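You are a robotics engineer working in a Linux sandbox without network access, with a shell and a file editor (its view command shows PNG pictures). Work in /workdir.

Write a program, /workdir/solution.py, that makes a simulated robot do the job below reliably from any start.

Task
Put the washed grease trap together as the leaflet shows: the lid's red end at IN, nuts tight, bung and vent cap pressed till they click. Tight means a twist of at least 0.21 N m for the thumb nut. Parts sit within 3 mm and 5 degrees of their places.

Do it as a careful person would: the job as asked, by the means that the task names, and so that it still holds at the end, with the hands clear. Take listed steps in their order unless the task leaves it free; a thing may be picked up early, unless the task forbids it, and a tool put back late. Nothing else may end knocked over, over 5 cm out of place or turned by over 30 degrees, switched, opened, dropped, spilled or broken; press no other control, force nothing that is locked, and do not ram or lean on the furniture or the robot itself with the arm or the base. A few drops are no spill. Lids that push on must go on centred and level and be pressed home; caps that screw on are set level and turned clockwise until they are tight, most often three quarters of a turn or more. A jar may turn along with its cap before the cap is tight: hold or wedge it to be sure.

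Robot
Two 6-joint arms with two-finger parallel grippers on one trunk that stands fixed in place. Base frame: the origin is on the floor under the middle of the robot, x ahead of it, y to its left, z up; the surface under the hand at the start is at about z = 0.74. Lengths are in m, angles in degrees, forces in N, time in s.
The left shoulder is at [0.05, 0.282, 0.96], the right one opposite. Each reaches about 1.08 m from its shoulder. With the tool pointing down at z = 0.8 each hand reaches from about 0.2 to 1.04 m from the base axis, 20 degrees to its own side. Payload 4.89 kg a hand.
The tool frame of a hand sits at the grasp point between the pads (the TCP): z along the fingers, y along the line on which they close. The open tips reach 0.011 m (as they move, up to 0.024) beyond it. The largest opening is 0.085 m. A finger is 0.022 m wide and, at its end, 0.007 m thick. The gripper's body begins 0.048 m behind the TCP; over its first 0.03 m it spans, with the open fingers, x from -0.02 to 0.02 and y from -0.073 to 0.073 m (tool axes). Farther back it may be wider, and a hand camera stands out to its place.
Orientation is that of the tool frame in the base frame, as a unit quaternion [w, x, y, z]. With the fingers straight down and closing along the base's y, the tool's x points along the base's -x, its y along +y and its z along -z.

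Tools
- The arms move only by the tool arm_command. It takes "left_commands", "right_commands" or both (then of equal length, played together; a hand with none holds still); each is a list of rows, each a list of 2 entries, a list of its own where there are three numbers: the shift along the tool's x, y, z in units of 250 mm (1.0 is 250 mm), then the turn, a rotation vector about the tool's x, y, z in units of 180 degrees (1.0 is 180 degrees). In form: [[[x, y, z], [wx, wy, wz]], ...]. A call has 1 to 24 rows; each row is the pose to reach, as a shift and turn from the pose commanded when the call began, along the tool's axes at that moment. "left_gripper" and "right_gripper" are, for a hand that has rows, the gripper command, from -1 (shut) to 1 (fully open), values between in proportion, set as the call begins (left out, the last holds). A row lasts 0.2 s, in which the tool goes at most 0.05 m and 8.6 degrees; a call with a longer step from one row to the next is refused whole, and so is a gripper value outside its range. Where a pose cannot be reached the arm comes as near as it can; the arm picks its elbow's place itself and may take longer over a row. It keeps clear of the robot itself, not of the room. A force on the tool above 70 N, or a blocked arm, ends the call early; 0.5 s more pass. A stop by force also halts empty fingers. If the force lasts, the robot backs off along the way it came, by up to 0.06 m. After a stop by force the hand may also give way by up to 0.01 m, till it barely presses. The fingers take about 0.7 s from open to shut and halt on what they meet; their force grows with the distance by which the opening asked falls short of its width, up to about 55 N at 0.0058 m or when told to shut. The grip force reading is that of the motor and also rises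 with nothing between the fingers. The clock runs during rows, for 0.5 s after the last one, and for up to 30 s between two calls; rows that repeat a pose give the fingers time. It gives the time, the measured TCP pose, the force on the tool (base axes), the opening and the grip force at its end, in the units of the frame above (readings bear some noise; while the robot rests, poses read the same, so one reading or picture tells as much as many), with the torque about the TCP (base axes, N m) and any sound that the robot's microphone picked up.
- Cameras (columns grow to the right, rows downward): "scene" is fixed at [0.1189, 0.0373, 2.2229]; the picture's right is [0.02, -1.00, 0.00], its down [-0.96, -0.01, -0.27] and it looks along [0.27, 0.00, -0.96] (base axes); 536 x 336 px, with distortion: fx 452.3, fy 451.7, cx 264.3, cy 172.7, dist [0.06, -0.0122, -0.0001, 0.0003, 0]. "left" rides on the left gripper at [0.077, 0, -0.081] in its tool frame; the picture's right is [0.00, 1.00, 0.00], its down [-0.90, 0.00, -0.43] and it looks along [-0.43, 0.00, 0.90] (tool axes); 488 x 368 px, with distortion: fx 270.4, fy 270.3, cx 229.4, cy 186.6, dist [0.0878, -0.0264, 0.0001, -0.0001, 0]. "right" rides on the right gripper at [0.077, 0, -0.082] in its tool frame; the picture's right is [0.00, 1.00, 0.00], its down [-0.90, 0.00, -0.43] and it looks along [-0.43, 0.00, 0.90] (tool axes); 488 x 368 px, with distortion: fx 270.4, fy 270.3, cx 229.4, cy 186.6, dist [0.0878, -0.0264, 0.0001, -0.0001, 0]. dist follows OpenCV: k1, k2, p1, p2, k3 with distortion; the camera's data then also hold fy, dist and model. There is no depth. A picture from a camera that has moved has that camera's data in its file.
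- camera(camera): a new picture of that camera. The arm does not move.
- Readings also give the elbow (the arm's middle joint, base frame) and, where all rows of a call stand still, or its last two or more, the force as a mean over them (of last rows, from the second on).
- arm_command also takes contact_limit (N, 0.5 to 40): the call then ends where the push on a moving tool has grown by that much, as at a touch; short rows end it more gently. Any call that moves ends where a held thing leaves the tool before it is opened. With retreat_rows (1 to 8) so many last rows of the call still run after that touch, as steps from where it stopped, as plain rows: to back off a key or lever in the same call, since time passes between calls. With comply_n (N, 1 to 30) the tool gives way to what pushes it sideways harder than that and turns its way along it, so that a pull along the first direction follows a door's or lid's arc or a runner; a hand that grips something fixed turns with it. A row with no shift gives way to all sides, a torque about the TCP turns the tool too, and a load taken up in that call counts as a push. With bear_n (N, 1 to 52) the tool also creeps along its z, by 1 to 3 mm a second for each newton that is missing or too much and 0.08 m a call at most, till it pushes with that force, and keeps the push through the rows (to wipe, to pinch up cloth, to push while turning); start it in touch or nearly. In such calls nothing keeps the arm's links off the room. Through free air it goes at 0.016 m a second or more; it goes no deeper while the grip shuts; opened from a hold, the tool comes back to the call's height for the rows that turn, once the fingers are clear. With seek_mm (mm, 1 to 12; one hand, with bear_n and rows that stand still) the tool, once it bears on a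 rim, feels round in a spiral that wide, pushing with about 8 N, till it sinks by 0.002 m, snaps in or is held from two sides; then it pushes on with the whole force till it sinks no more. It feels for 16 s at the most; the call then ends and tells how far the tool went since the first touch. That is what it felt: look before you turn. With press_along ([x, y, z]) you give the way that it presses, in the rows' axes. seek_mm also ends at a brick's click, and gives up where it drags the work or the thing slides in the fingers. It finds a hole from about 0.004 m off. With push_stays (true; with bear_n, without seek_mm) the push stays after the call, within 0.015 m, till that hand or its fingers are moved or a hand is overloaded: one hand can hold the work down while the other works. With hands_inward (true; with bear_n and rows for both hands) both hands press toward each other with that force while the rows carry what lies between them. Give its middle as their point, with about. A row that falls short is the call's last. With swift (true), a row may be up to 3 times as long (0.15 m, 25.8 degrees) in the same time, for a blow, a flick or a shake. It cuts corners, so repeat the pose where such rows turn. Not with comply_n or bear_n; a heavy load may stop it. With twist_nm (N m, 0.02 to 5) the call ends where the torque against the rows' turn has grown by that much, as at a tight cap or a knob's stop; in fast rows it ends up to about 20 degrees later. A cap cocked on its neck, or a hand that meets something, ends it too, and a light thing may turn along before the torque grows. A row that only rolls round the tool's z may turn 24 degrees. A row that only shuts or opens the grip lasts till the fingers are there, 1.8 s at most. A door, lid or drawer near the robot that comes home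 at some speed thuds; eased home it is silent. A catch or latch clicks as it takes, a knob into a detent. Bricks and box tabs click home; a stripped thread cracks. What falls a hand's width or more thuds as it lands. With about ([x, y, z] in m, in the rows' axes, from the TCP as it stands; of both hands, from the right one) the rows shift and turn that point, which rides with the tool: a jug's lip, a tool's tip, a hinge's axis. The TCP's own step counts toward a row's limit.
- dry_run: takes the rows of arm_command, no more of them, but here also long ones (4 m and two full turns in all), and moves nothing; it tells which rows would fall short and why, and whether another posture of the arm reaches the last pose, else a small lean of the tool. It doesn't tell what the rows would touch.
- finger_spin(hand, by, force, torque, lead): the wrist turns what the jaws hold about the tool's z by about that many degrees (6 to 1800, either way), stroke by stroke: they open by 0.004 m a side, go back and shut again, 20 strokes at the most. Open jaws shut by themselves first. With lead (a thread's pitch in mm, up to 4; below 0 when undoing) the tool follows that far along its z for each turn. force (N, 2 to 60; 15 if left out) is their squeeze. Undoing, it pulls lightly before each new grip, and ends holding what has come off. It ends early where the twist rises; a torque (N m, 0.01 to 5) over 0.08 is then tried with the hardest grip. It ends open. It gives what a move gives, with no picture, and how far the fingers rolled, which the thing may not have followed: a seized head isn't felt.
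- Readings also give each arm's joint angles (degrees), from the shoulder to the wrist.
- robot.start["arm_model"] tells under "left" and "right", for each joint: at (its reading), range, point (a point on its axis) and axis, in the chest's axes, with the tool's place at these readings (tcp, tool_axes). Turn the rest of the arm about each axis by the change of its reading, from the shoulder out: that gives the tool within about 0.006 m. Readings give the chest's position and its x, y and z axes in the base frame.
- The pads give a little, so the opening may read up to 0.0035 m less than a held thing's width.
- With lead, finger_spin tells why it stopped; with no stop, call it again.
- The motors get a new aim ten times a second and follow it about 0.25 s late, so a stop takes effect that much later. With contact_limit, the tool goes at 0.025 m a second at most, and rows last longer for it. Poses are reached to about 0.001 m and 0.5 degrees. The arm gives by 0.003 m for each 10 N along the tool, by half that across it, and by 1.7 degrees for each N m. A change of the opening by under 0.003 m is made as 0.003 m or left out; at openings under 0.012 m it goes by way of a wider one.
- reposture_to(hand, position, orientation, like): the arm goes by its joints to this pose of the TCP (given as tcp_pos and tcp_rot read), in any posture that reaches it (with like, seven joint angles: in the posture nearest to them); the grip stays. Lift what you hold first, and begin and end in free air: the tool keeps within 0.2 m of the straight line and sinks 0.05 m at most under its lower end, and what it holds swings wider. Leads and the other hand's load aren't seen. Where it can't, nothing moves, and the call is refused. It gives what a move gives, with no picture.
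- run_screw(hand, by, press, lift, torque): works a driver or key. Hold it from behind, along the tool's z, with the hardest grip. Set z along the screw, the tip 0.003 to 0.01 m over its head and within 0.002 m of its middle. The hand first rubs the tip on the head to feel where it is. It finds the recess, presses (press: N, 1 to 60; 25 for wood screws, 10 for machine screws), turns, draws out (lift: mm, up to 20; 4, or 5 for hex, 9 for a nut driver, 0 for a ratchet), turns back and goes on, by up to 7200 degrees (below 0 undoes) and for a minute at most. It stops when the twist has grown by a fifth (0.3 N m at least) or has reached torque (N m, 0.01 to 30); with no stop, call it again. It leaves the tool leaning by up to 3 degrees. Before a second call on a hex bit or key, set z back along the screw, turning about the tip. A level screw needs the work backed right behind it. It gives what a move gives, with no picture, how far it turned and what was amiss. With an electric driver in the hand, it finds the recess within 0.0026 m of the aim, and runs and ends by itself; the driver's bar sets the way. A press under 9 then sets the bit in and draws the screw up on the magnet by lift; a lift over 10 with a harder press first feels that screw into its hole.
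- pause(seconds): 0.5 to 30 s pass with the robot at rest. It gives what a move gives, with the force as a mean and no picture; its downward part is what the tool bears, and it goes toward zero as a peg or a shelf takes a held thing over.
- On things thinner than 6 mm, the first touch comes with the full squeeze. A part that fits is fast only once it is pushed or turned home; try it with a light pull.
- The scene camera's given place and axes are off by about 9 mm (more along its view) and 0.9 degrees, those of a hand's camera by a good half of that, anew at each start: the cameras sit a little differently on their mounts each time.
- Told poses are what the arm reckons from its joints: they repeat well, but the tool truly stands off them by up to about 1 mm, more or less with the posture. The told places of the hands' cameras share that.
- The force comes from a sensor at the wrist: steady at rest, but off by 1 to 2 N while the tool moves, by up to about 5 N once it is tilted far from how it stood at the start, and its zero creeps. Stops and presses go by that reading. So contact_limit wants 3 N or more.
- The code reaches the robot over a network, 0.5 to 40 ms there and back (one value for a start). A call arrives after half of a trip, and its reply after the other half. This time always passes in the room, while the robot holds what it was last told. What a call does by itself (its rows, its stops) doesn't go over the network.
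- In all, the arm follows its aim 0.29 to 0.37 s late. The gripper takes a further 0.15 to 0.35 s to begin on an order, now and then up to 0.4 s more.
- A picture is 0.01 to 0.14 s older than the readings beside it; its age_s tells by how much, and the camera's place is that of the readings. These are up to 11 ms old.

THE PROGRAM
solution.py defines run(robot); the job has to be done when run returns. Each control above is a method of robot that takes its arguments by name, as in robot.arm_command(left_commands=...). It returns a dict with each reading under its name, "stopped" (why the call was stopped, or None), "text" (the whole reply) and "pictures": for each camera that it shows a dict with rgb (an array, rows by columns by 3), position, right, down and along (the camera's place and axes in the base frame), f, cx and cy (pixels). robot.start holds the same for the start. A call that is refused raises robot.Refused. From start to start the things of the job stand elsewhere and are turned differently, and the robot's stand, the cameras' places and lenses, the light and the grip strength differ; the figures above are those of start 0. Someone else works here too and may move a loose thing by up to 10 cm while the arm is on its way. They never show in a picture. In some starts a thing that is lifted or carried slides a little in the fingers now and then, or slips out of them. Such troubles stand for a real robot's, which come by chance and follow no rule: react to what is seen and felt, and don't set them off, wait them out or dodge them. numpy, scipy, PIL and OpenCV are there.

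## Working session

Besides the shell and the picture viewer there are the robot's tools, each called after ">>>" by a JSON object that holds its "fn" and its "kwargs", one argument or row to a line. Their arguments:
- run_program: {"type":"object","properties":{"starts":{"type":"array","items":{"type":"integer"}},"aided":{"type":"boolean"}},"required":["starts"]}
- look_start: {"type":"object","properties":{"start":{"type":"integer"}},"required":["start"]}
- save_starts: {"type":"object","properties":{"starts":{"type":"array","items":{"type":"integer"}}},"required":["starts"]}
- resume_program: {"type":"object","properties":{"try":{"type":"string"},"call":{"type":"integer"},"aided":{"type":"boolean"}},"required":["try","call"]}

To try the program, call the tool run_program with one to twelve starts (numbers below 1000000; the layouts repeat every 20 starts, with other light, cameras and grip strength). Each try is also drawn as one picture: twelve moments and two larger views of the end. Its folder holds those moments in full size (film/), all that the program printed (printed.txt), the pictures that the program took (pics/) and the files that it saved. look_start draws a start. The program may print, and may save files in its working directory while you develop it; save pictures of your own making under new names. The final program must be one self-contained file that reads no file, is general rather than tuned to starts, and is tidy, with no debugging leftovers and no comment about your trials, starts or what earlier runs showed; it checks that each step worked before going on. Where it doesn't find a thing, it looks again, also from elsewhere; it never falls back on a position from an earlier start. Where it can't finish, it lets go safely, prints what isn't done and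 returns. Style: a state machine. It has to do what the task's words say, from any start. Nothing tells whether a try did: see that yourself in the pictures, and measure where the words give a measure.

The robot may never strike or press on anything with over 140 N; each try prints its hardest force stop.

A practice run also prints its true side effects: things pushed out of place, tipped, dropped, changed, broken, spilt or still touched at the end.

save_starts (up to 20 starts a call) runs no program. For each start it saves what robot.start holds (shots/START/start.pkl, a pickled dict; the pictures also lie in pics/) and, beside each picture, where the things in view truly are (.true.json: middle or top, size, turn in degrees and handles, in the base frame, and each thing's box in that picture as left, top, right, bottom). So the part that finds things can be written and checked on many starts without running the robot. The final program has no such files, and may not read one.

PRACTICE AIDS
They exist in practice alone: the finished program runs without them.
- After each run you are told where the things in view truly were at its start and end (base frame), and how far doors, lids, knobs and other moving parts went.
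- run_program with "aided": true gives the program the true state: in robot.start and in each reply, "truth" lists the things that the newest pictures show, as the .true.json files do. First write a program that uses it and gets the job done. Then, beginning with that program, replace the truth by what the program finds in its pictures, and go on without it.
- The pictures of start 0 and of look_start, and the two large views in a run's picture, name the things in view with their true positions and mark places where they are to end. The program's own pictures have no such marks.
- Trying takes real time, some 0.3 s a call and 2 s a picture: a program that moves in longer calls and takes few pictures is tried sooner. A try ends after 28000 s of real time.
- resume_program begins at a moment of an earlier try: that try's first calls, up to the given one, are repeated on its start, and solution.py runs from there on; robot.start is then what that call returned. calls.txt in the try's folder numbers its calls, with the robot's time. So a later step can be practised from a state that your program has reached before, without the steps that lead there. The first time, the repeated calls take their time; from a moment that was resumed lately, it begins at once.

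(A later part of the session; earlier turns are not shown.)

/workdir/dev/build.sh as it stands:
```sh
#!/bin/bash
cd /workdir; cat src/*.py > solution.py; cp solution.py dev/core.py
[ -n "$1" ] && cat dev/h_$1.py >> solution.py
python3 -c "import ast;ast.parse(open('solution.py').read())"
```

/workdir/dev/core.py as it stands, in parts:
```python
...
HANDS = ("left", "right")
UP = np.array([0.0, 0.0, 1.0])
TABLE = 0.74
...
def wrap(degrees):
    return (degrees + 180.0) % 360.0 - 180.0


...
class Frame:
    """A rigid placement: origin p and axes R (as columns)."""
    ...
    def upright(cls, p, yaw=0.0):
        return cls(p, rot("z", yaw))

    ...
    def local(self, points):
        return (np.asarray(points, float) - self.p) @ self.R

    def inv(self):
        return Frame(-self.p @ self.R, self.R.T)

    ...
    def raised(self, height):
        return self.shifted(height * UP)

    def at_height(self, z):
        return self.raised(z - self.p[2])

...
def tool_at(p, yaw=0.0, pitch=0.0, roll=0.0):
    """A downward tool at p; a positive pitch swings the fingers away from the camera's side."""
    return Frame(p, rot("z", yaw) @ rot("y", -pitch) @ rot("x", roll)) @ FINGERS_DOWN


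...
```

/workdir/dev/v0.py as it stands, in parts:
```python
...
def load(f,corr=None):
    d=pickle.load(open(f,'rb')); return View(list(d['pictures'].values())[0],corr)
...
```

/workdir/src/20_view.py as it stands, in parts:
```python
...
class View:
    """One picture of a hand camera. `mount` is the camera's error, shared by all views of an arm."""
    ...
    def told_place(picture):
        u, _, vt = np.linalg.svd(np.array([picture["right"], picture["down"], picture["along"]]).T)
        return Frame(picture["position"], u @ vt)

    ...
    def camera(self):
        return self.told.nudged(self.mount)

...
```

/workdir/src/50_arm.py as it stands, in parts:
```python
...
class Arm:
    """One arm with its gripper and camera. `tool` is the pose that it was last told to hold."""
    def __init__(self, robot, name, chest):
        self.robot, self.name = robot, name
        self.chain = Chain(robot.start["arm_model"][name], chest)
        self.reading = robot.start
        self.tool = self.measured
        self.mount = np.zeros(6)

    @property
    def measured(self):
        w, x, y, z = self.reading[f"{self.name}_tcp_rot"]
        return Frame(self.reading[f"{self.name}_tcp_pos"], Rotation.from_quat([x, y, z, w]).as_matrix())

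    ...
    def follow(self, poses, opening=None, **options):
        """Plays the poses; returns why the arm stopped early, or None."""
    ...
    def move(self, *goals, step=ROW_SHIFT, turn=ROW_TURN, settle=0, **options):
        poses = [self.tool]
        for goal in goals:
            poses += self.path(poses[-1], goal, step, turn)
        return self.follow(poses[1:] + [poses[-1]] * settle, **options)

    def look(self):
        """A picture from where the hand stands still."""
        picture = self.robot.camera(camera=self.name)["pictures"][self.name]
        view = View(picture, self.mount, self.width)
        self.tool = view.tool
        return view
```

View /workdir/start0/pics/000_scene.png

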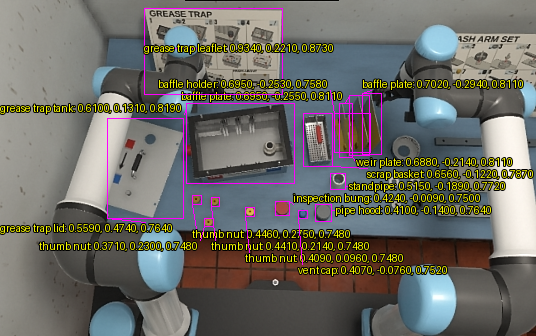

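```bash
cd /workdir && ls runs runs/002_start0 dev pics shots/0 shots/0/pics; cat shots/0/pics/000_scene.true.json | python3 -c "
import json,sys
d=json.load(sys.stdin)
print(type(d)); 
for t in (d if isinstance(d,list) else d.get('things',d)): print(t)
"; cat dev/dump.py dev/sheet.py
```

```text
dev:
a.png
b.png
ba.py
ba0.py
build.sh
c.png
cal.py
common.py
core.py
dump.py
g0.py
g1.py
h_collect.py
lib0.py
mounts.pkl
sheet.py
sheet0.png
sheet12.png
sheet16.png
sheet4.png
sheet8.png
t1.py
t2.py
t3.py
t4.py
t5.py
tab.py
v0.py

pics:

runs:
002_start0
003_start8
004_start0
004_start9
005_start21
005_start22
005_start25
005_start27
005_start30
005_start31
005_start32
005_start34
005_start35
005_start37

runs/002_start0:
calls.txt
film
film.png
l0.pkl
l1.pkl
l2.pkl
l3.pkl
l4.pkl
l5.pkl
l6.pkl
l7.pkl
l8.pkl
leaf0.pkl
leaf1.pkl
leaf2.pkl
leaf3.pkl
leaf4.pkl
leaf5.pkl
pics
printed.txt
r0.pkl
r1.pkl
r2.pkl
r3.pkl
r4.pkl
solution.py

shots/0:
pics
start.pkl

shots/0/pics:
000_left.json
000_left.png
000_left.true.json
000_right.json
000_right.png
000_right.true.json
000_scene.json
000_scene.png
000_scene.true.json
<class 'dict'>
{'name': 'grease trap tank', 'centre': [0.61, 0.131, 0.819], 'size': [0.34, 0.206, 0.158], 'yaw': -80.0, 'tilt': 0, 'foot_top_z': [0.74, 0.898], 'box': [186, 103, 294, 183]}
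{'name': 'baffle plate', 'centre': [0.695, -0.255, 0.811], 'size': [0.003, 0.161, 0.13], 'yaw': -80.0, 'tilt': 2, 'foot_top_z': [0.746, 0.876], 'box': [349, 95, 369, 155]}
{'name': 'weir plate', 'centre': [0.688, -0.214, 0.811], 'size': [0.003, 0.161, 0.13], 'yaw': -80.0, 'tilt': 0, 'foot_top_z': [0.746, 0.876], 'box': [339, 103, 352, 157]}
{'name': 'baffle plate', 'centre': [0.702, -0.294, 0.811], 'size': [0.003, 0.161, 0.13], 'yaw': -80.0, 'tilt': 2, 'foot_top_z': [0.746, 0.876], 'box': [362, 93, 381, 154]}
{'name': 'scrap basket', 'centre': [0.656, -0.122, 0.787], 'size': [0.072, 0.16, 0.095], 'yaw': -83.0, 'tilt': 0, 'foot_top_z': [0.74, 0.835], 'box': [303, 113, 332, 166]}
{'name': 'standpipe', 'centre': [0.515, -0.189, 0.772], 'size': [0.04, 0.04, 0.064], 'yaw': 74.0, 'tilt': 0, 'foot_top_z': [0.74, 0.804], 'box': [330, 173, 345, 189]}
{'name': 'pipe hood', 'centre': [0.41, -0.14, 0.764], 'size': [0.05, 0.05, 0.048], 'yaw': -2.0, 'tilt': 0, 'foot_top_z': [0.74, 0.788], 'box': [315, 204, 331, 221]}
{'name': 'grease trap lid', 'centre': [0.559, 0.474, 0.764], 'size': [0.31, 0.206, 0.049], 'yaw': 165.0, 'tilt': 0, 'foot_top_z': [0.74, 0.789], 'box': [107, 118, 183, 218]}
{'name': 'thumb nut', 'centre': [0.446, 0.275, 0.748], 'size': [0.028, 0.028, 0.016], 'yaw': -107.0, 'tilt': 0, 'foot_top_z': [0.74, 0.756], 'box': [192, 195, 201, 204]}
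{'name': 'thumb nut', 'centre': [0.441, 0.214, 0.748], 'size': [0.028, 0.028, 0.016], 'yaw': 73.0, 'tilt': 0, 'foot_top_z': [0.74, 0.756], 'box': [211, 197, 219, 206]}
{'name': 'thumb nut', 'centre': [0.371, 0.23, 0.748], 'size': [0.028, 0.028, 0.016], 'yaw': 106.0, 'tilt': 0, 'foot_top_z': [0.74, 0.756], 'box': [204, 218, 213, 226]}
{'name': 'thumb nut', 'centre': [0.409, 0.096, 0.748], 'size': [0.028, 0.028, 0.016], 'yaw': 72.0, 'tilt': 0, 'foot_top_z': [0.74, 0.756], 'box': [245, 207, 254, 216]}
{'name': 'inspection bung', 'centre': [0.424, -0.009, 0.75], 'size': [0.048, 0.048, 0.021], 'yaw': 79.0, 'tilt': 0, 'foot_top_z': [0.74, 0.761], 'box': [275, 201, 289, 215]}
{'name': 'vent cap', 'centre': [0.407, -0.076, 0.752], 'size': [0.026, 0.026, 0.025], 'yaw': -14.0, 'tilt': 0, 'foot_top_z': [0.74, 0.765], 'box': [298, 210, 307, 218]}
{'name': 'grease trap leaflet', 'centre': [0.934, 0.221, 0.873], 'size': [0.42, 0.193, 0.265], 'yaw': -90.0, 'tilt': 0, 'foot_top_z': [0.74, 1.005], 'box': [144, 8, 282, 94]}
{'name': 'baffle holder', 'centre': [0.695, -0.253, 0.758], 'size': [0.12, 0.12, 0.036], 'yaw': -80.0, 'tilt': 0, 'foot_top_z': [0.74, 0.776], 'box': [334, 113, 370, 152]}
import sys,pickle,glob,numpy as np,cv2
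# dump.py run_dir out cols scale [tag filter...]
d=pickle.load(open(sys.argv[1]+'/data.pkl','rb'))['data']; cols,sc=int(sys.argv[3]),float(sys.argv[4])
ims=[]
for i,e in enumerate(d):
    if sys.argv[5:] and not any(t in e['tag'] for t in sys.argv[5:]): continue
    im=cv2.resize(e['pic']['rgb'][::-1,::-1,::-1].copy(),None,fx=sc,fy=sc,interpolation=cv2.INTER_AREA if sc<1 else cv2.INTER_CUBIC)
    cv2.putText(im,f"{i} {e['hand'][0]} {e['tag']}",(4,14),0,0.5,(0,255,0),1); ims.append(im)
while len(ims)%cols: ims.append(ims[0]*0)
cv2.imwrite(sys.argv[2],np.vstack([np.hstack(ims[k:k+cols]) for k in range(0,len(ims),cols)]))
import sys,pickle,numpy as np,cv2
# usage: sheet.py out cols scale rot files...
out,cols,sc,rot=sys.argv[1],int(sys.argv[2]),float(sys.argv[3]),int(sys.argv[4])
ims=[]
for f in sys.argv[5:]:
    if f.endswith('.pkl'):
        d=pickle.load(open(f,'rb')); d=list(d['pictures'].values())[0] if 'pictures' in d else d
        im=d['rgb'][...,::-1].copy()
    else: im=cv2.imread(f)
    if rot: im=im[::-1,::-1].copy()
    im=cv2.resize(im,None,fx=sc,fy=sc,interpolation=cv2.INTER_CUBIC)
    cv2.putText(im,f.split('/')[-1],(4,14),0,0.5,(0,255,0),1)
    ims.append(im)
H=max(i.shape[0] for i in ims);W=max(i.shape[1] for i in ims)
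rows=(len(ims)+cols-1)//cols
S=np.zeros((rows*H,cols*W,3),np.uint8)
for k,i in enumerate(ims): S[k//cols*H:k//cols*H+i.shape[0],k%cols*W:k%cols*W+i.shape[1]]=i
cv2.imwrite(out,S)
```

```bash
cd /workdir/dev && python3 dump.py ../runs/004_start0 a.png 3 1.0 rack basket weir && python3 dump.py ../runs/004_start0 b.png 3 1.0 survey lid && ls ../runs/002_start0/pics | head -30
```

```text
000_left.json
000_left.png
000_right.json
000_right.png
000_scene.json
000_scene.png
003_left.json
003_left.png
005_left.json
005_left.png
008_left.json
008_left.png
010_left.json
010_left.png
012_left.json
012_left.png
014_left.json
014_left.png
018_left.json
018_left.png
020_left.json
020_left.png
022_left.json
022_left.png
025_left.json
025_left.png
028_left.json
028_left.png
031_left.json
031_left.png
```

View /workdir/dev/a.png

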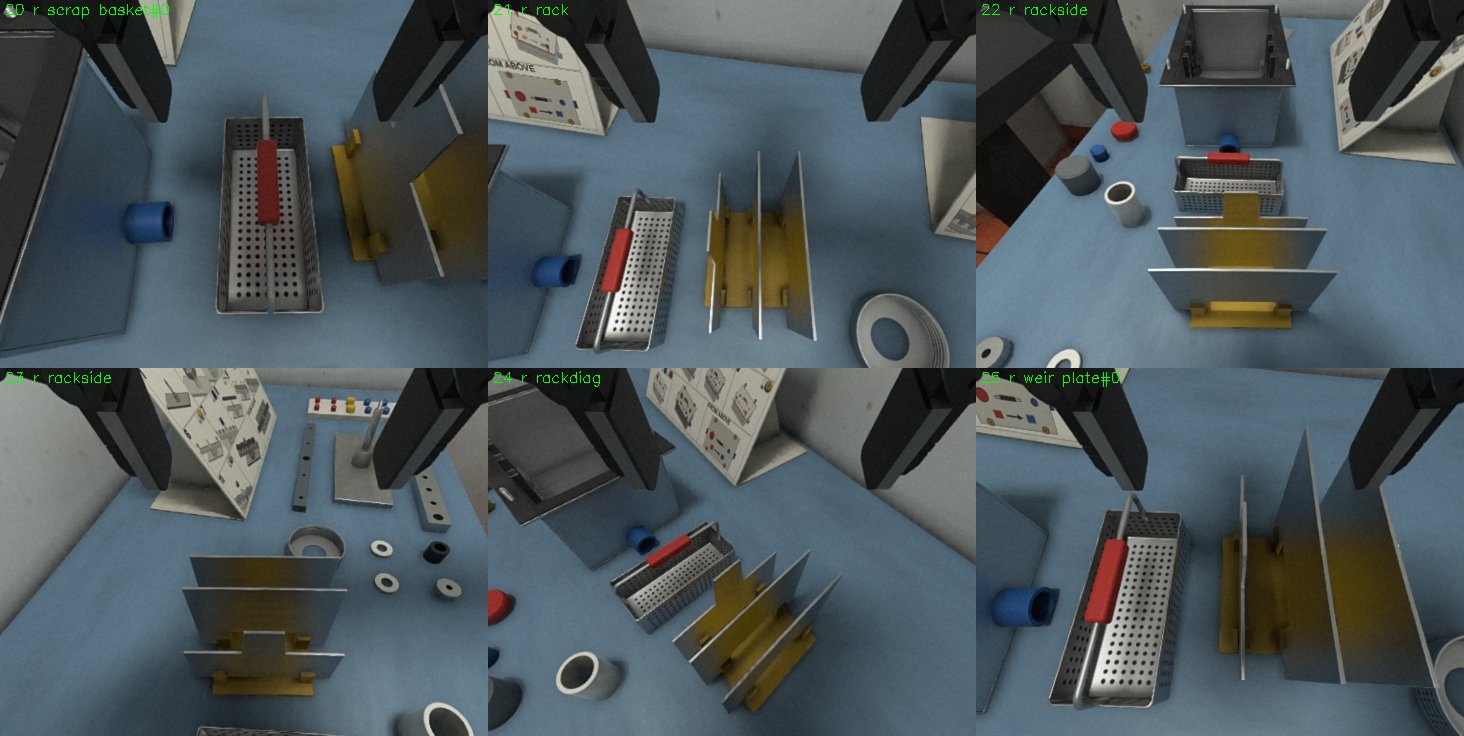

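View /workdir/dev/b.png

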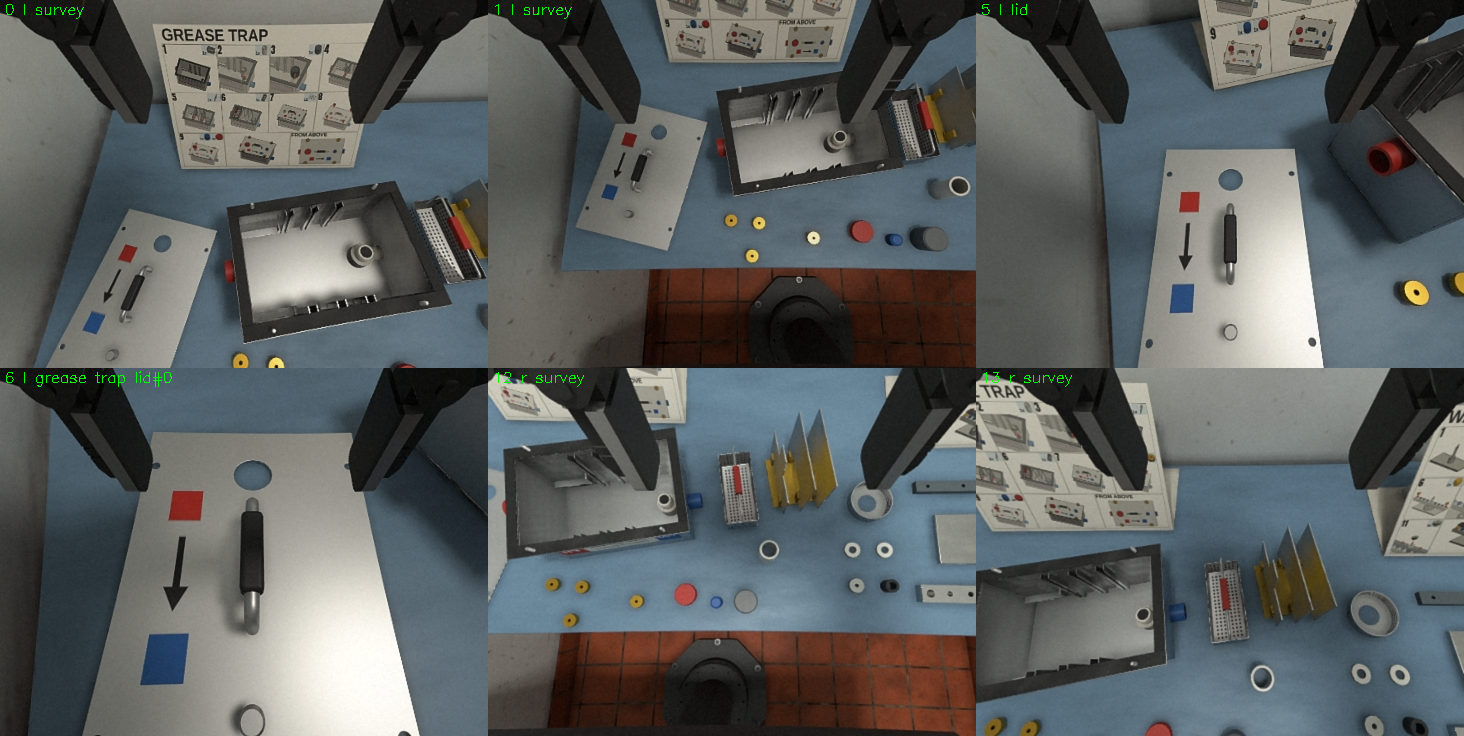

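```bash
cd /workdir && python3 - <<'E'
import re
s=open('src/50_arm.py').read()
s=s.replace('''        self.mount = np.zeros(6)
''','''        self.mount = np.zeros(6)
        self.camera_in_tool = self.tool.inv() @ View.told_place(robot.start["pictures"][name])
''')
s=s.replace('''        view = View(picture, self.mount, self.width)
        self.tool = view.tool
        return view
''','''        return View(picture, self.mount, View.told_place(picture) @ self.camera_in_tool.inv(), self.width)
''')
open('src/50_arm.py','w').write(s)
E
cat > dev/h_exp1.py <<'E'

def run(robot):
    import pickle
    np.set_printoptions(precision=1,suppress=True,linewidth=170)
    chest=Frame(robot.start['chest position'],np.array(robot.start['chest axes']).T)
    A={h:Arm(robot,h,chest) for h in HANDS}; L,R=A['left'],A['right']
    T={}
    for t in robot.start['truth']: T.setdefault(t['name'],[]).append(t)
    def tf(n,k=0): t=T[n][k]; return Frame.upright(t['centre'][:2]+[TABLE],t['yaw'])
    tank=tf('grease trap tank'); data=[]
    def say(a,tag,full=False):
        r=a.reading; m=a.measured
        print(f"[{r['t']:.1f}] {tag}: tank-frame {tank.local(m.p)*1e3} w={a.width*1e3:.1f} g={r[a.name+'_grasp_force']} F={a.force} T={a.torque*100} stop={r['stopped']}", {k:v for k,v in r.items() if not k.startswith(('left_','right_','chest')) and k not in('t','text','truth','pictures','stopped')})
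    def shot(a,tag,*names):
        r=robot.camera(camera=a.name)
        data.append(dict(tag=tag,hand=a.name,pic=r['pictures'][a.name],width=a.width,tcp=a.reading[a.name+'_tcp_pos'],rot=a.reading[a.name+'_tcp_rot'],truth=r['truth']))
        for t in r['truth']:
            if any(n in t['name'] for n in names): print('   truth',t['name'],tank.local(t['centre'])*1e3,'yaw',wrap(t['yaw']-tank.yaw),'tilt',t['tilt'],(np.array(t['foot_top_z'])-TABLE)*1e3,'in tool',a.measured.local(t['centre'])*1e3)
    def near(y,ref=0): return ref+wrap(2*(y-ref))/2
    def pick(a,f,z,yaw,op,name,hi=1.08,close=0.0):
        g=tool_at(f.p+z*UP,yaw)
        a.move(a.tool.at_height(hi),g.at_height(hi),g.raised(0.06),opening=op,settle=2); shot(a,name+' pre',name)
        a.move(g,settle=2); say(a,'at grasp')
        a.follow([a.tool],opening=close); say(a,'closed')
        a.move(a.tool.raised(0.02),settle=2); say(a,'lifted'); shot(a,name+' held',name)
        a.move(a.tool.at_height(hi))
    def put(a,p,zabove,zlow,yaw,op,name,hi=1.08,bear=15,seek=5):
        g=tool_at(p,yaw)
        a.move(g.at_height(hi),g.at_height(TABLE+zabove),settle=2); say(a,'above'); shot(a,name+' above',name)
        a.move(g.at_height(TABLE+zlow),contact_limit=6); say(a,'contact'); shot(a,name+' contact',name)
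        a.follow([a.tool]*8,bear_n=bear); say(a,'bear'); shot(a,name+' bear',name)
        if seek:
            a.follow([a.tool]*2,bear_n=bear+15,seek_mm=seek); say(a,'seek'); print(a.reading['text'][-400:]); shot(a,name+' seek',name)
        a.follow([a.tool],opening=op); say(a,'opened')
        a.move(a.tool.raised(0.08),settle=2); shot(a,name+' after',name,'tank')
        a.move(a.tool.at_height(hi))
    L.move(L.tool.at_height(1.15),tool_at((0.30,0.42,1.2)))
    ty=near(tank.yaw); py=near(tank.yaw+90)
    try:
        pick(R,tf('standpipe'),0.060,0,0.06,'standpipe')
        put(R,tank((0.095,0,0)),0.135,0.07,ty,0.052,'standpipe')
        pick(R,tf('pipe hood'),0.042,0,0.07,'hood')
        put(R,tank((0.095,0,0)),0.17,0.08,ty,0.06,'hood')
        pick(R,tf('weir plate'),0.130,near(tf('weir plate').yaw+90),0.022,'weir')
        put(R,tank((0,0,0)),0.28,0.11,py,0.018,'weir',bear=8)
        for k,x in((0,0.045),(1,-0.045)):
            f=tf('baffle plate',k)
            pick(R,f,0.130,near(f.yaw+90),0.022,'baffle')
            put(R,tank((x,0,0)),0.28,0.11,py,0.018,'baffle',bear=8)
        f=tf('scrap basket'); pick(R,f,0.100,near(f.yaw+90),0.04,'basket')
        put(R,tank((-0.1,0,0)),0.26,0.11,py,0.035,'basket',bear=8,seek=0)
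    finally:
        pickle.dump(dict(data=data,truth=T),open('data.pkl','wb'))
E
dev/build.sh exp1
```

```text
(no output)
```

>>> {"fn": "run_program", "kwargs": {
  "starts": [0],
  "aided": true
}}

```text
start 0: the program ran to its end; ended at 212 s after 113 calls; force stops 0; side effects: none; picture: runs/006_start0/film.png
truly, at the start (base frame, m): grease trap tank middle [0.61, 0.131, 0.819], turned -80.0 degrees; baffle plate middle [0.695, -0.255, 0.811], turned -80.0 degrees; weir plate middle [0.688, -0.214, 0.811], turned -80.0 degrees; baffle plate middle [0.702, -0.294, 0.811], turned -80.0 degrees; scrap basket middle [0.656, -0.122, 0.787], turned -83.0 degrees; standpipe middle [0.515, -0.189, 0.772], turned 74.0 degrees; pipe hood middle [0.41, -0.14, 0.764], turned -2.0 degrees; grease trap lid middle [0.559, 0.474, 0.764], turned 165.0 degrees; thumb nut middle [0.446, 0.275, 0.748], turned -107.0 degrees; thumb nut middle [0.441, 0.214, 0.748], turned 73.0 degrees; thumb nut middle [0.371, 0.23, 0.748], turned 106.0 degrees; thumb nut middle [0.409, 0.096, 0.748], turned 72.0 degrees; inspection bung middle [0.424, -0.009, 0.75], turned 79.0 degrees; vent cap middle [0.407, -0.076, 0.752], turned -14.0 degrees; grease trap leaflet middle [0.934, 0.221, 0.873], turned -90.0 degrees; baffle holder middle [0.695, -0.253, 0.758], turned -80.0 degrees
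truly, at the end (base frame, m): grease trap tank middle [0.601, 0.131, 0.819], turned -78.0 degrees; baffle plate middle [0.609, 0.141, 0.883], turned 109.0 degrees; baffle plate middle [0.593, 0.246, 0.892], turned -174.0 degrees; scrap basket middle [0.594, 0.23, 0.941], turned -80.0 degrees; pipe hood middle [0.62, 0.038, 0.823], turned -87.0 degrees; grease trap lid middle [0.559, 0.474, 0.764], turned 165.0 degrees; thumb nut middle [0.446, 0.275, 0.748], turned -107.0 degrees; thumb nut middle [0.441, 0.214, 0.748], turned 73.0 degrees; thumb nut middle [0.371, 0.23, 0.748], turned 106.0 degrees; thumb nut middle [0.409, 0.096, 0.748], turned 72.0 degrees; inspection bung middle [0.424, -0.009, 0.75], turned 79.0 degrees; vent cap middle [0.407, -0.076, 0.752], turned -14.0 degrees; grease trap leaflet middle [0.934, 0.221, 0.873], turned -90.0 degrees
] yaw 2.0 tilt 0 [  0. 158.] in tool [ 12.8 -48.7 265.5]
   truth baffle plate [-10.    0.8 143. ] yaw -119.0 tilt 90 [142. 145.] in tool [  3.3 -40.  201.5]
   truth baffle plate [-116.4    2.2  152. ] yaw -94.0 tilt 90 [142. 162.] in tool [  1.4  66.4 193. ]
   truth scrap basket [257.1   1.4  47. ] yaw -3.0 tilt 0 [ 0. 95.] in tool [ -0.8   1.4 110.5]
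[196.2] at grasp: tank-frame [257.6   1.2  97.3] w=40.0 g=0.0 F=[-0.4  0.1  0.1] T=[-3. -5. -1.] stop=None {"right joints allow a turn about the tool's z of": [160.0, -180.0]}
[197.6] closed: tank-frame [257.6   1.1  97.3] w=13.9 g=55.0 F=[-0.5 -0.2  0. ] T=[ 4. -9.  0.] stop=None {"right joints allow a turn about the tool's z of": [160.0, -180.0]}
[198.9] lifted: tank-frame [257.6   0.7 116.8] w=13.9 g=55.1 F=[ 0.1 -0.5 -2.6] T=[ 8.  2. -3.] stop=None {"right joints allow a turn about the tool's z of": [160.0, -180.0]}
   truth scrap basket [258.1   1.2  67. ] yaw -3.0 tilt 0 [ 20. 115.] in tool [-0.6 -0.2 49.8]
[203.8] above: tank-frame [-99.8   0.8 257.8] w=13.9 g=54.9 F=[-1.6  0.1  2.3] T=[  5. -24.   3.] stop=None {"right joints allow a turn about the tool's z of": [140.0, -200.0]}
   truth scrap basket [-100.3    1.4  208. ] yaw 0.0 tilt 0 [160. 256.] in tool [-0.2  0.6 49.8]
[204.8] contact: tank-frame [-99.9   0.3 256.2] w=13.7 g=54.9 F=[-0.1  0.2 -2.2] T=[-5. -1. -2.] stop=stopped in row 1 (right hand): the force on the tool changed by as much as was asked; the commanded pose now lies on the row's line, as far along as the tool got {"right joints allow a turn about the tool's z of": [140.0, -200.0], 'stopped in row 1 (right hand)': "the force on the tool changed by as much as was asked; the commanded pose now lies on the row's line, as far along as the tool got"}
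   truth scrap basket [-100.1    2.4  207. ] yaw 0.0 tilt 2 [156. 258.] in tool [-1.7  0.3 49.2]
[207.1] bear: tank-frame [-100.6    0.2  254.3] w=13.7 g=55.0 F=[-2.5 -1.   6.3] T=[  1. -45.  -4.] stop=None {"right joints allow a turn about the tool's z of": [140.0, -200.0]}
   truth scrap basket [-100.1    2.4  205. ] yaw 0.0 tilt 3 [153. 256.] in tool [-1.4 -0.2 49.3]
[209.4] opened: tank-frame [-100.6    0.2  254.1] w=34.8 g=0.1 F=[ 0.   0.3 -0.2] T=[-5. -2.  0.] stop=None {"right joints allow a turn about the tool's z of": [140.0, -200.0]}
   truth grease trap tank [-1.6 -8.9 79. ] yaw 2.0 tilt 0 [  0. 158.] in tool [ 11.5 -97.  251. ]
   truth scrap basket [-100.3    1.4  201. ] yaw 0.0 tilt 6 [145. 257.] in tool [  1.2   1.2 128.6]
```

```bash
cd /workdir && sed -e 's/{"right joints allow[^}]*}//' -e 's/; the commanded pose now.*//' runs/006_start0/printed.txt | cut -c1-230 | grep -v "^$" | head -120
```

```text
   truth standpipe [ 298.6 -149.1   32. ] yaw 154.0 tilt 0 [ 0. 64.] in tool [-0.4  0.1 87.6]
[8.1] at grasp: tank-frame [ 298.7 -149.1   59.9] w=60.4 g=0.0 F=[-0.4  0.2  0.3] T=[-2. -6.  0.] stop=None 
[10.2] closed: tank-frame [ 298.7 -149.1   60. ] w=38.9 g=54.5 F=[-0.3 -0.1  0.3] T=[ 0. -5. -1.] stop=None 
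[11.5] lifted: tank-frame [ 298.7 -149.5   79.5] w=38.9 g=54.0 F=[-0.2  0.  -0.4] T=[-1. -2. -1.] stop=None 
   truth standpipe [ 298.6 -149.1   52. ] yaw 155.0 tilt 0 [20. 84.] in tool [-0.4  0.1 27.5]
[17.4] above: tank-frame [ 95.6  -0.4 135. ] w=38.9 g=53.8 F=[ 0.2 -0.3  0.3] T=[4. 4. 0.] stop=None 
   truth standpipe [ 96.3  -0.7 107. ] yaw 75.0 tilt 0 [ 75. 139.] in tool [-0.9 -0.4 28. ]
[19.4] contact: tank-frame [ 95.3   0.1 110.5] w=38.9 g=53.7 F=[ 0.6 -0.4  0.4] T=[ 3. 12. -2.] stop=stopped in row 2 (right hand): the force on the tool changed by as much as was asked
   truth standpipe [95.5  0.4 83. ] yaw 75.0 tilt 0 [ 50. 115.] in tool [-0.3  0.4 27.5]
[21.7] bear: tank-frame [ 94.9   0.2 108.3] w=38.9 g=54.3 F=[-2.9 -1.8 13.9] T=[-12.  19.   0.] stop=None 
   truth standpipe [95.5  0.4 80. ] yaw 75.0 tilt 0 [ 48. 112.] in tool [-0.7  0.2 28.3]
[28.8] seek: tank-frame [ 92.9  -5.2 104.4] w=38.9 g=54.1 F=[1.  0.6 0.1] T=[  0.   6. -10.] stop=stopped in row 2 (right hand): it sank and bears again, or is held from two sides; the commanded pose is now the measured one 
ht_elbow: [0.2911, -0.2801, 1.288]
right joints allow a turn about the tool's z of: [60.0, -280.0]
the right tool went since the first touch: [-0.0057, 0.0012, -0.0037]
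chest position: [-0.0001, 0.0001, 0.9599]
chest axes: [[1.0, 0.0, 0.0], [0.0, 1.0, 0.0], [0.0, 0.0, 1.0]]
stopped in row 2 (right hand): it sank and bears again, or is held from two sides; the commanded pose is now the measured one
   truth standpipe [93.8 -3.3 77. ] yaw 74.0 tilt 4 [ 43. 110.] in tool [-0.   0.2 27.5]
[30.1] opened: tank-frame [ 92.9  -5.2 104.4] w=52.4 g=0.0 F=[ 0.1  0.  -0.1] T=[1. 2. 0.] stop=None 
   truth grease trap tank [-0.2 -1.  79. ] yaw -1.0 tilt 0 [  0. 158.] in tool [ 96.5  -3.3 102.9]
   truth standpipe [93.8 -3.3 77. ] yaw 74.0 tilt 4 [ 43. 110.] in tool [  2.6  -5.2 108. ]
   truth pipe hood [ 232.2 -244.    24. ] yaw 78.0 tilt 0 [ 0. 48.] in tool [ 0.9  0.4 77.8]
[39.6] at grasp: tank-frame [ 232.9 -243.2   41.7] w=70.3 g=0.1 F=[-0.2 -0.3  0.3] T=[ 2. -2.  0.] stop=None 
[41.8] closed: tank-frame [ 232.9 -243.2   41.9] w=49.9 g=54.2 F=[-0.1 -0.2  0.1] T=[ 4. -4. -1.] stop=None 
[43.0] lifted: tank-frame [ 232.9 -243.4   61.9] w=49.9 g=54.5 F=[ 0.1  0.  -0.8] T=[-2.  1. -2.] stop=None 
   truth pipe hood [ 233.1 -244.2   44. ] yaw 78.0 tilt 0 [20. 68.] in tool [ 0.7 -0.5 17.9]
[49.0] above: tank-frame [ 94.5   0.1 170.3] w=49.9 g=54.7 F=[-0.1  0.1 -0.1] T=[-1. -2.  0.] stop=None 
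   truth pipe hood [ 93.4  -0.2 152. ] yaw -2.0 tilt 0 [128. 176.] in tool [ 1.1 -0.4 18.3]
[50.8] contact: tank-frame [ 94.7  -0.3 150.1] w=49.9 g=54.6 F=[-0.3 -0.1  0.7] T=[-4.  1. -2.] stop=stopped in row 2 (right hand): the force on the tool changed by as much as was asked
   truth pipe hood [ 93.4  -0.2 132. ] yaw -2.0 tilt 0 [108. 156.] in tool [ 1.3  0.  18.1]
[53.1] bear: tank-frame [ 95.   -0.3 149.6] w=49.9 g=54.9 F=[-2.2 -1.4 14.7] T=[-21.  24.   1.] stop=None 
   truth pipe hood [ 94.4  -0.4 132. ] yaw -2.0 tilt 1 [107. 156.] in tool [ 0.7 -0.1 17.6]
[69.6] seek: tank-frame [ 93.3  -3.8 101.2] w=49.9 g=54.3 F=[-1.8 -0.9  2.1] T=[1. 7. 0.] stop=stopped in row 2 (right hand): it sank and bears again, or is held from two sides; the commanded pose is now the measured one 
ow: [0.2929, -0.285, 1.289]
right joints allow a turn about the tool's z of: [60.0, -280.0]
the right tool went since the first touch: [-0.0039, 0.0011, -0.0484]
chest position: [-0.0002, 0.0001, 0.9599]
chest axes: [[1.0, 0.0, 0.0002], [0.0, 1.0, 0.0], [-0.0002, 0.0, 1.0]]
stopped in row 2 (right hand): it sank and bears again, or is held from two sides; the commanded pose is now the measured one
   truth pipe hood [92.9 -3.2 83. ] yaw -6.0 tilt 4 [ 57. 110.] in tool [ 0.1 -0.6 18.2]
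[70.8] opened: tank-frame [ 93.2  -3.9 101.3] w=60.7 g=0.1 F=[-0.1  0.   0.5] T=[ 0. -1. -1.] stop=None 
   truth grease trap tank [-0.2 -1.  79. ] yaw -1.0 tilt 0 [  0. 158.] in tool [ 91.6  -9.6 103.4]
   truth pipe hood [92.9 -3.2 83. ] yaw -6.0 tilt 4 [ 57. 109.] in tool [-1.3 -6.1 97.8]
   truth weir plate [353.3  16.9  71. ] yaw 0.0 tilt 0 [  6. 136.] in tool [  0.9   0.1 119.1]
[80.1] at grasp: tank-frame [353.2  17.  129.8] w=21.6 g=0.1 F=[ 0.  -0.1  0.3] T=[1. 1. 0.] stop=None 
[81.6] closed: tank-frame [353.2  17.  129.8] w=2.9 g=50.5 F=[-0.1  0.5  0.2] T=[-2.  1. -2.] stop=None 
[82.9] lifted: tank-frame [353.4  16.9 150.3] w=2.9 g=49.5 F=[ 0.   0.1 -2.4] T=[ 3.  3. -3.] stop=None 
   truth weir plate [353.3  16.9  91. ] yaw 0.0 tilt 0 [ 26. 157.] in tool [ 0.3  0.1 59.3]
[87.7] above: tank-frame [ -0.1  -1.7 279.6] w=2.9 g=50.0 F=[ 0.1 -0.1 -1.6] T=[ 1.  0. -1.] stop=None 
   truth weir plate [ -0.2  -1.  221. ] yaw 0.0 tilt 0 [156. 286.] in tool [-0.3  0.2 58.6]
[94.8] contact: tank-frame [  0.2   0.2 127.8] w=2.9 g=49.9 F=[-0.5 -0.4  1.1] T=[-6. 22. -3.] stop=stopped in row 4 (right hand): the force on the tool changed by as much as was asked
   truth weir plate [ 0.  0. 69.] yaw 0.0 tilt 0 [  4. 134.] in tool [ 0.6  0.4 58.8]
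[97.1] bear: tank-frame [  0.2   0.3 127.7] w=2.9 g=49.4 F=[-0.8 -1.   4.8] T=[  6. -11.  -6.] stop=None 
   truth weir plate [ 0.  0. 69.] yaw 0.0 tilt 0 [  4. 134.] in tool [ 0.7  0.2 58.7]
[112.8] seek: tank-frame [ -1.6 -10.1 127. ] w=3.2 g=50.4 F=[-1.  -4.   6.5] T=[ -3. -50.  33.] stop=None 
33]
right_width: 0.0032
right_grasp_force: 50.4
right_joint angles: [35.5, 45.0, 0.0, 67.5, 111.7, 89.7, 24.0]
right_elbow: [0.3009, -0.24, 1.261]
right joints allow a turn about the tool's z of: [150.0, -200.0]
the right tool went since the first touch: [-0.0102, -0.0002, -0.0007]
chest position: [-0.0002, -0.0, 0.9599]
chest axes: [[1.0, 0.0, 0.0002], [0.0, 1.0, 0.0001], [-0.0002, -0.0001, 1.0]]
   truth weir plate [-1.7 -9.8 69. ] yaw 2.0 tilt 0 [  4. 134.] in tool [-1.2  0.2 58. ]
[114.9] opened: tank-frame [ -1.3 -10.1 127. ] w=18.0 g=0.0 F=[ 0.  -0.4  0.2] T=[ 6. -2. -1.] stop=None 
   truth grease trap tank [-1.6 -8.9 79. ] yaw 2.0 tilt 0 [  0. 158.] in tool [ -3.4  -1.  124.6]
   truth weir plate [ -0.8 -10.   69. ] yaw 2.0 tilt 0 [  4. 134.] in tool [ -2.5  -1.8 134.6]
   truth baffle plate [394.9  16.7  71. ] yaw 0.0 tilt 2 [  6. 136.] in tool [ -4.9  -1.  114.6]
   truth baffle plate [434.5  16.8  71. ] yaw 0.0 tilt 2 [  6. 136.] in tool [ -5.5 -40.7 114.4]
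   truth baffle holder [392.9  17.   18. ] yaw 0.0 tilt 0 [ 0. 36.] in tool [ -5.3   0.7 167.6]
[123.4] at grasp: tank-frame [394.2  11.7 125.5] w=22.1 g=0.1 F=[-0.1  0.  -0.2] T=[-1. -3.  0.] stop=None 
[124.9] closed: tank-frame [394.1  11.7 125.6] w=2.9 g=49.9 F=[-0.3  0.6 -0.3] T=[ 9. -2.  2.] stop=None 
[126.1] lifted: tank-frame [394.6  11.7 145.2] w=2.9 g=50.0 F=[-0.2  0.5 -2.5] T=[-6. -1.  0.] stop=None 
   truth baffle plate [393.9  16.9  91. ] yaw -1.0 tilt 0 [ 26. 156.] in tool [-5.4  0.5 54.2]
   truth baffle plate [434.5  16.8  71. ] yaw 0.0 tilt 2 [  6. 136.] in tool [ -5.9 -40.2  74. ]
   truth baffle holder [392.9  17.   18. ] yaw 0.0 tilt 0 [ 0. 36.] in tool [ -5.8   1.2 127.2]
[130.9] above: tank-frame [ 44.3  -0.4 276.6] w=2.9 g=50.1 F=[ 0.1  0.3 -1.9] T=[-5.  3.  0.] stop=None 
   truth baffle plate [ 43.6   5.5 222. ] yaw -1.0 tilt 0 [157. 287.] in tool [-6.1  0.5 54.6]
   truth baffle plate [434.5  16.8  71. ] yaw 0.0 tilt 2 [  6. 136.] in tool [ -22.8 -390.9  203.8]
   truth baffle holder [392.9  17.   18. ] yaw 0.0 tilt 0 [ 0. 36.] in tool [ -22.7 -349.5  257. ]
[132.6] contact: tank-frame [ 44.4   0.1 260.8] w=2.9 g=50.4 F=[-0.3  0.3 -2. ] T=[-5. -5. -1.] stop=stopped in row 1 (right hand): the force on the tool changed by as much as was asked
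   truth baffle plate [ 43.8   6.5 206. ] yaw -1.0 tilt 1 [141. 272.] in tool [-6.1  0.4 54.8]
   truth baffle plate [434.5  16.8  71. ] yaw 0.0 tilt 2 [  6. 136.] in tool [ -20.7 -391.   187.7]
   truth baffle holder [392.9  17.   18. ] yaw 0.0 tilt 0 [ 0. 36.] in tool [ -20.2 -349.7  240.9]
[134.9] bear: tank-frame [ 43.9  -0.  260.4] w=2.9 g=49.6 F=[-2.3 -1.   6.7] T=[ -5. -33.  -6.] stop=None 
   truth baffle plate [ 43.8   6.5 206. ] yaw -1.0 tilt 1 [140. 272.] in tool [-6.  -0.1 54.5]
   truth baffle plate [434.5  16.8  71. ] yaw 0.0 tilt 2 [  6. 136.] in tool [ -20.8 -391.4  187.5]
   truth baffle holder [392.9  17.   18. ] yaw 0.0 tilt 0 [ 0. 36.] in tool [ -20.  -350.1  240.7]
[147.6] seek: tank-frame [ 46.1 -25.3 203.8] w=2.9 g=49.7 F=[-1.3 -0.2  0.5] T=[  6. -12.  -4.] stop=stopped in row 2 (right hand): it sank and bears again, or is held from two sides; the commanded pose is now the measured one 
elbow: [0.2631, -0.2859, 1.3091]
right joints allow a turn about the tool's z of: [150.0, -190.0]
the right tool went since the first touch: [-0.0248, -0.0066, -0.0566]
chest position: [-0.0001, 0.0001, 0.9599]
chest axes: [[1.0, 0.0, 0.0], [0.0, 1.0, 0.0], [0.0, 0.0, 1.0]]
stopped in row 2 (right hand): it sank and bears again, or is held from two sides; the commanded pose is now the measured one
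   truth baffle plate [ 43.   -3.5 164. ] yaw 2.0 tilt 38 [ 63. 264.] in tool [-22.3   0.1  39.6]
   truth baffle plate [434.5  16.8  71. ] yaw 0.0 tilt 2 [  6. 136.] in tool [ -27.1 -396.1  112.3]
   truth baffle holder [392.9  17.   18. ] yaw 0.0 tilt 0 [ 0. 36.] in tool [ -29.6 -357.4  167.3]
[148.9] opened: tank-frame [ 46.1 -25.3 203.8] w=18.0 g=0.1 F=[-0.5  0.3 -0.1] T=[-4. -5.  0.] stop=None 
   truth grease trap tank [-1.6 -8.9 79. ] yaw 2.0 tilt 0 [  0. 158.] in tool [-20.7  36.2 206.8]
   truth baffle plate [ 43.   -3.5 164. ] yaw 2.0 tilt 38 [ 63. 264.] in tool [-23.2  -4.1 119.6]
   truth baffle plate [434.5  16.8  71. ] yaw 0.0 tilt 2 [  6. 136.] in tool [ -28.  -400.4  192.3]
   truth baffle holder [392.9  17.   18. ] yaw 0.0 tilt 0 [ 0. 36.] in tool [ -30.5 -361.6  247.3]
   truth baffle plate [ 43.   -3.5 164. ] yaw 2.0 tilt 38 [ 63. 264.] in tool [ 18.8 391.5  27.1]
   truth baffle plate [434.5  16.8  71. ] yaw 0.0 tilt 2 [  6. 136.] in tool [ -0.6  -0.3 119. ]
   truth baffle holder [392.9  17.   18. ] yaw 0.0 tilt 0 [ 0. 36.] in tool [ -1.3  41.2 172.1]
[157.4] at grasp: tank-frame [434.6  17.  130.2] w=22.1 g=0.1 F=[ 0.3  0.  -0.2] T=[ 0.  5. -1.] stop=None 
[158.8] closed: tank-frame [434.2  17.  130.2] w=2.9 g=50.3 F=[-0.4  1.1  0. ] T=[17. -1. -4.] stop=None 
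[160.1] lifted: tank-frame [434.4  16.8 149.9] w=2.9 g=49.9 F=[-0.2  0.  -2.6] T=[ 5. -1. -2.] stop=None 
   truth baffle plate [ 43.   -3.5 164. ] yaw 2.0 tilt 38 [ 63. 264.] in tool [ 18.9 391.5 -13.2]
   truth baffle plate [434.5  16.8  91. ] yaw 0.0 tilt 0 [ 26. 156.] in tool [-0.1 -0.2 58.9]
   truth baffle holder [393.9  16.9  18. ] yaw 0.0 tilt 0 [ 0. 36.] in tool [ -0.4  40.2 132. ]
[165.5] above: tank-frame [-44.7   0.1 279.9] w=2.9 g=50.1 F=[-0.1 -0.2 -1.9] T=[3. 0. 0.] stop=None 
   truth baffle plate [-10.    0.8 143. ] yaw -19.0 tilt 90 [142. 145.] in tool [ -0.8 -34.9 136.8]
   truth baffle plate [-44.7  -0.2 221. ] yaw 0.0 tilt 0 [155. 286.] in tool [ 0.2 -0.1 58.9]
[167.0] contact: tank-frame [-44.9   0.1 269.1] w=2.9 g=50.2 F=[ 0.  -0.1 -1.8] T=[1. 3. 1.] stop=stopped in row 1 (right hand): the force on the tool changed by as much as was asked
   truth baffle plate [-10.    0.8 143. ] yaw -26.0 tilt 90 [142. 145.] in tool [ -1.  -35.1 126. ]
   truth baffle plate [-44.7  -0.2 210. ] yaw 0.0 tilt 0 [145. 275.] in tool [ 0.1 -0.3 59.1]
```

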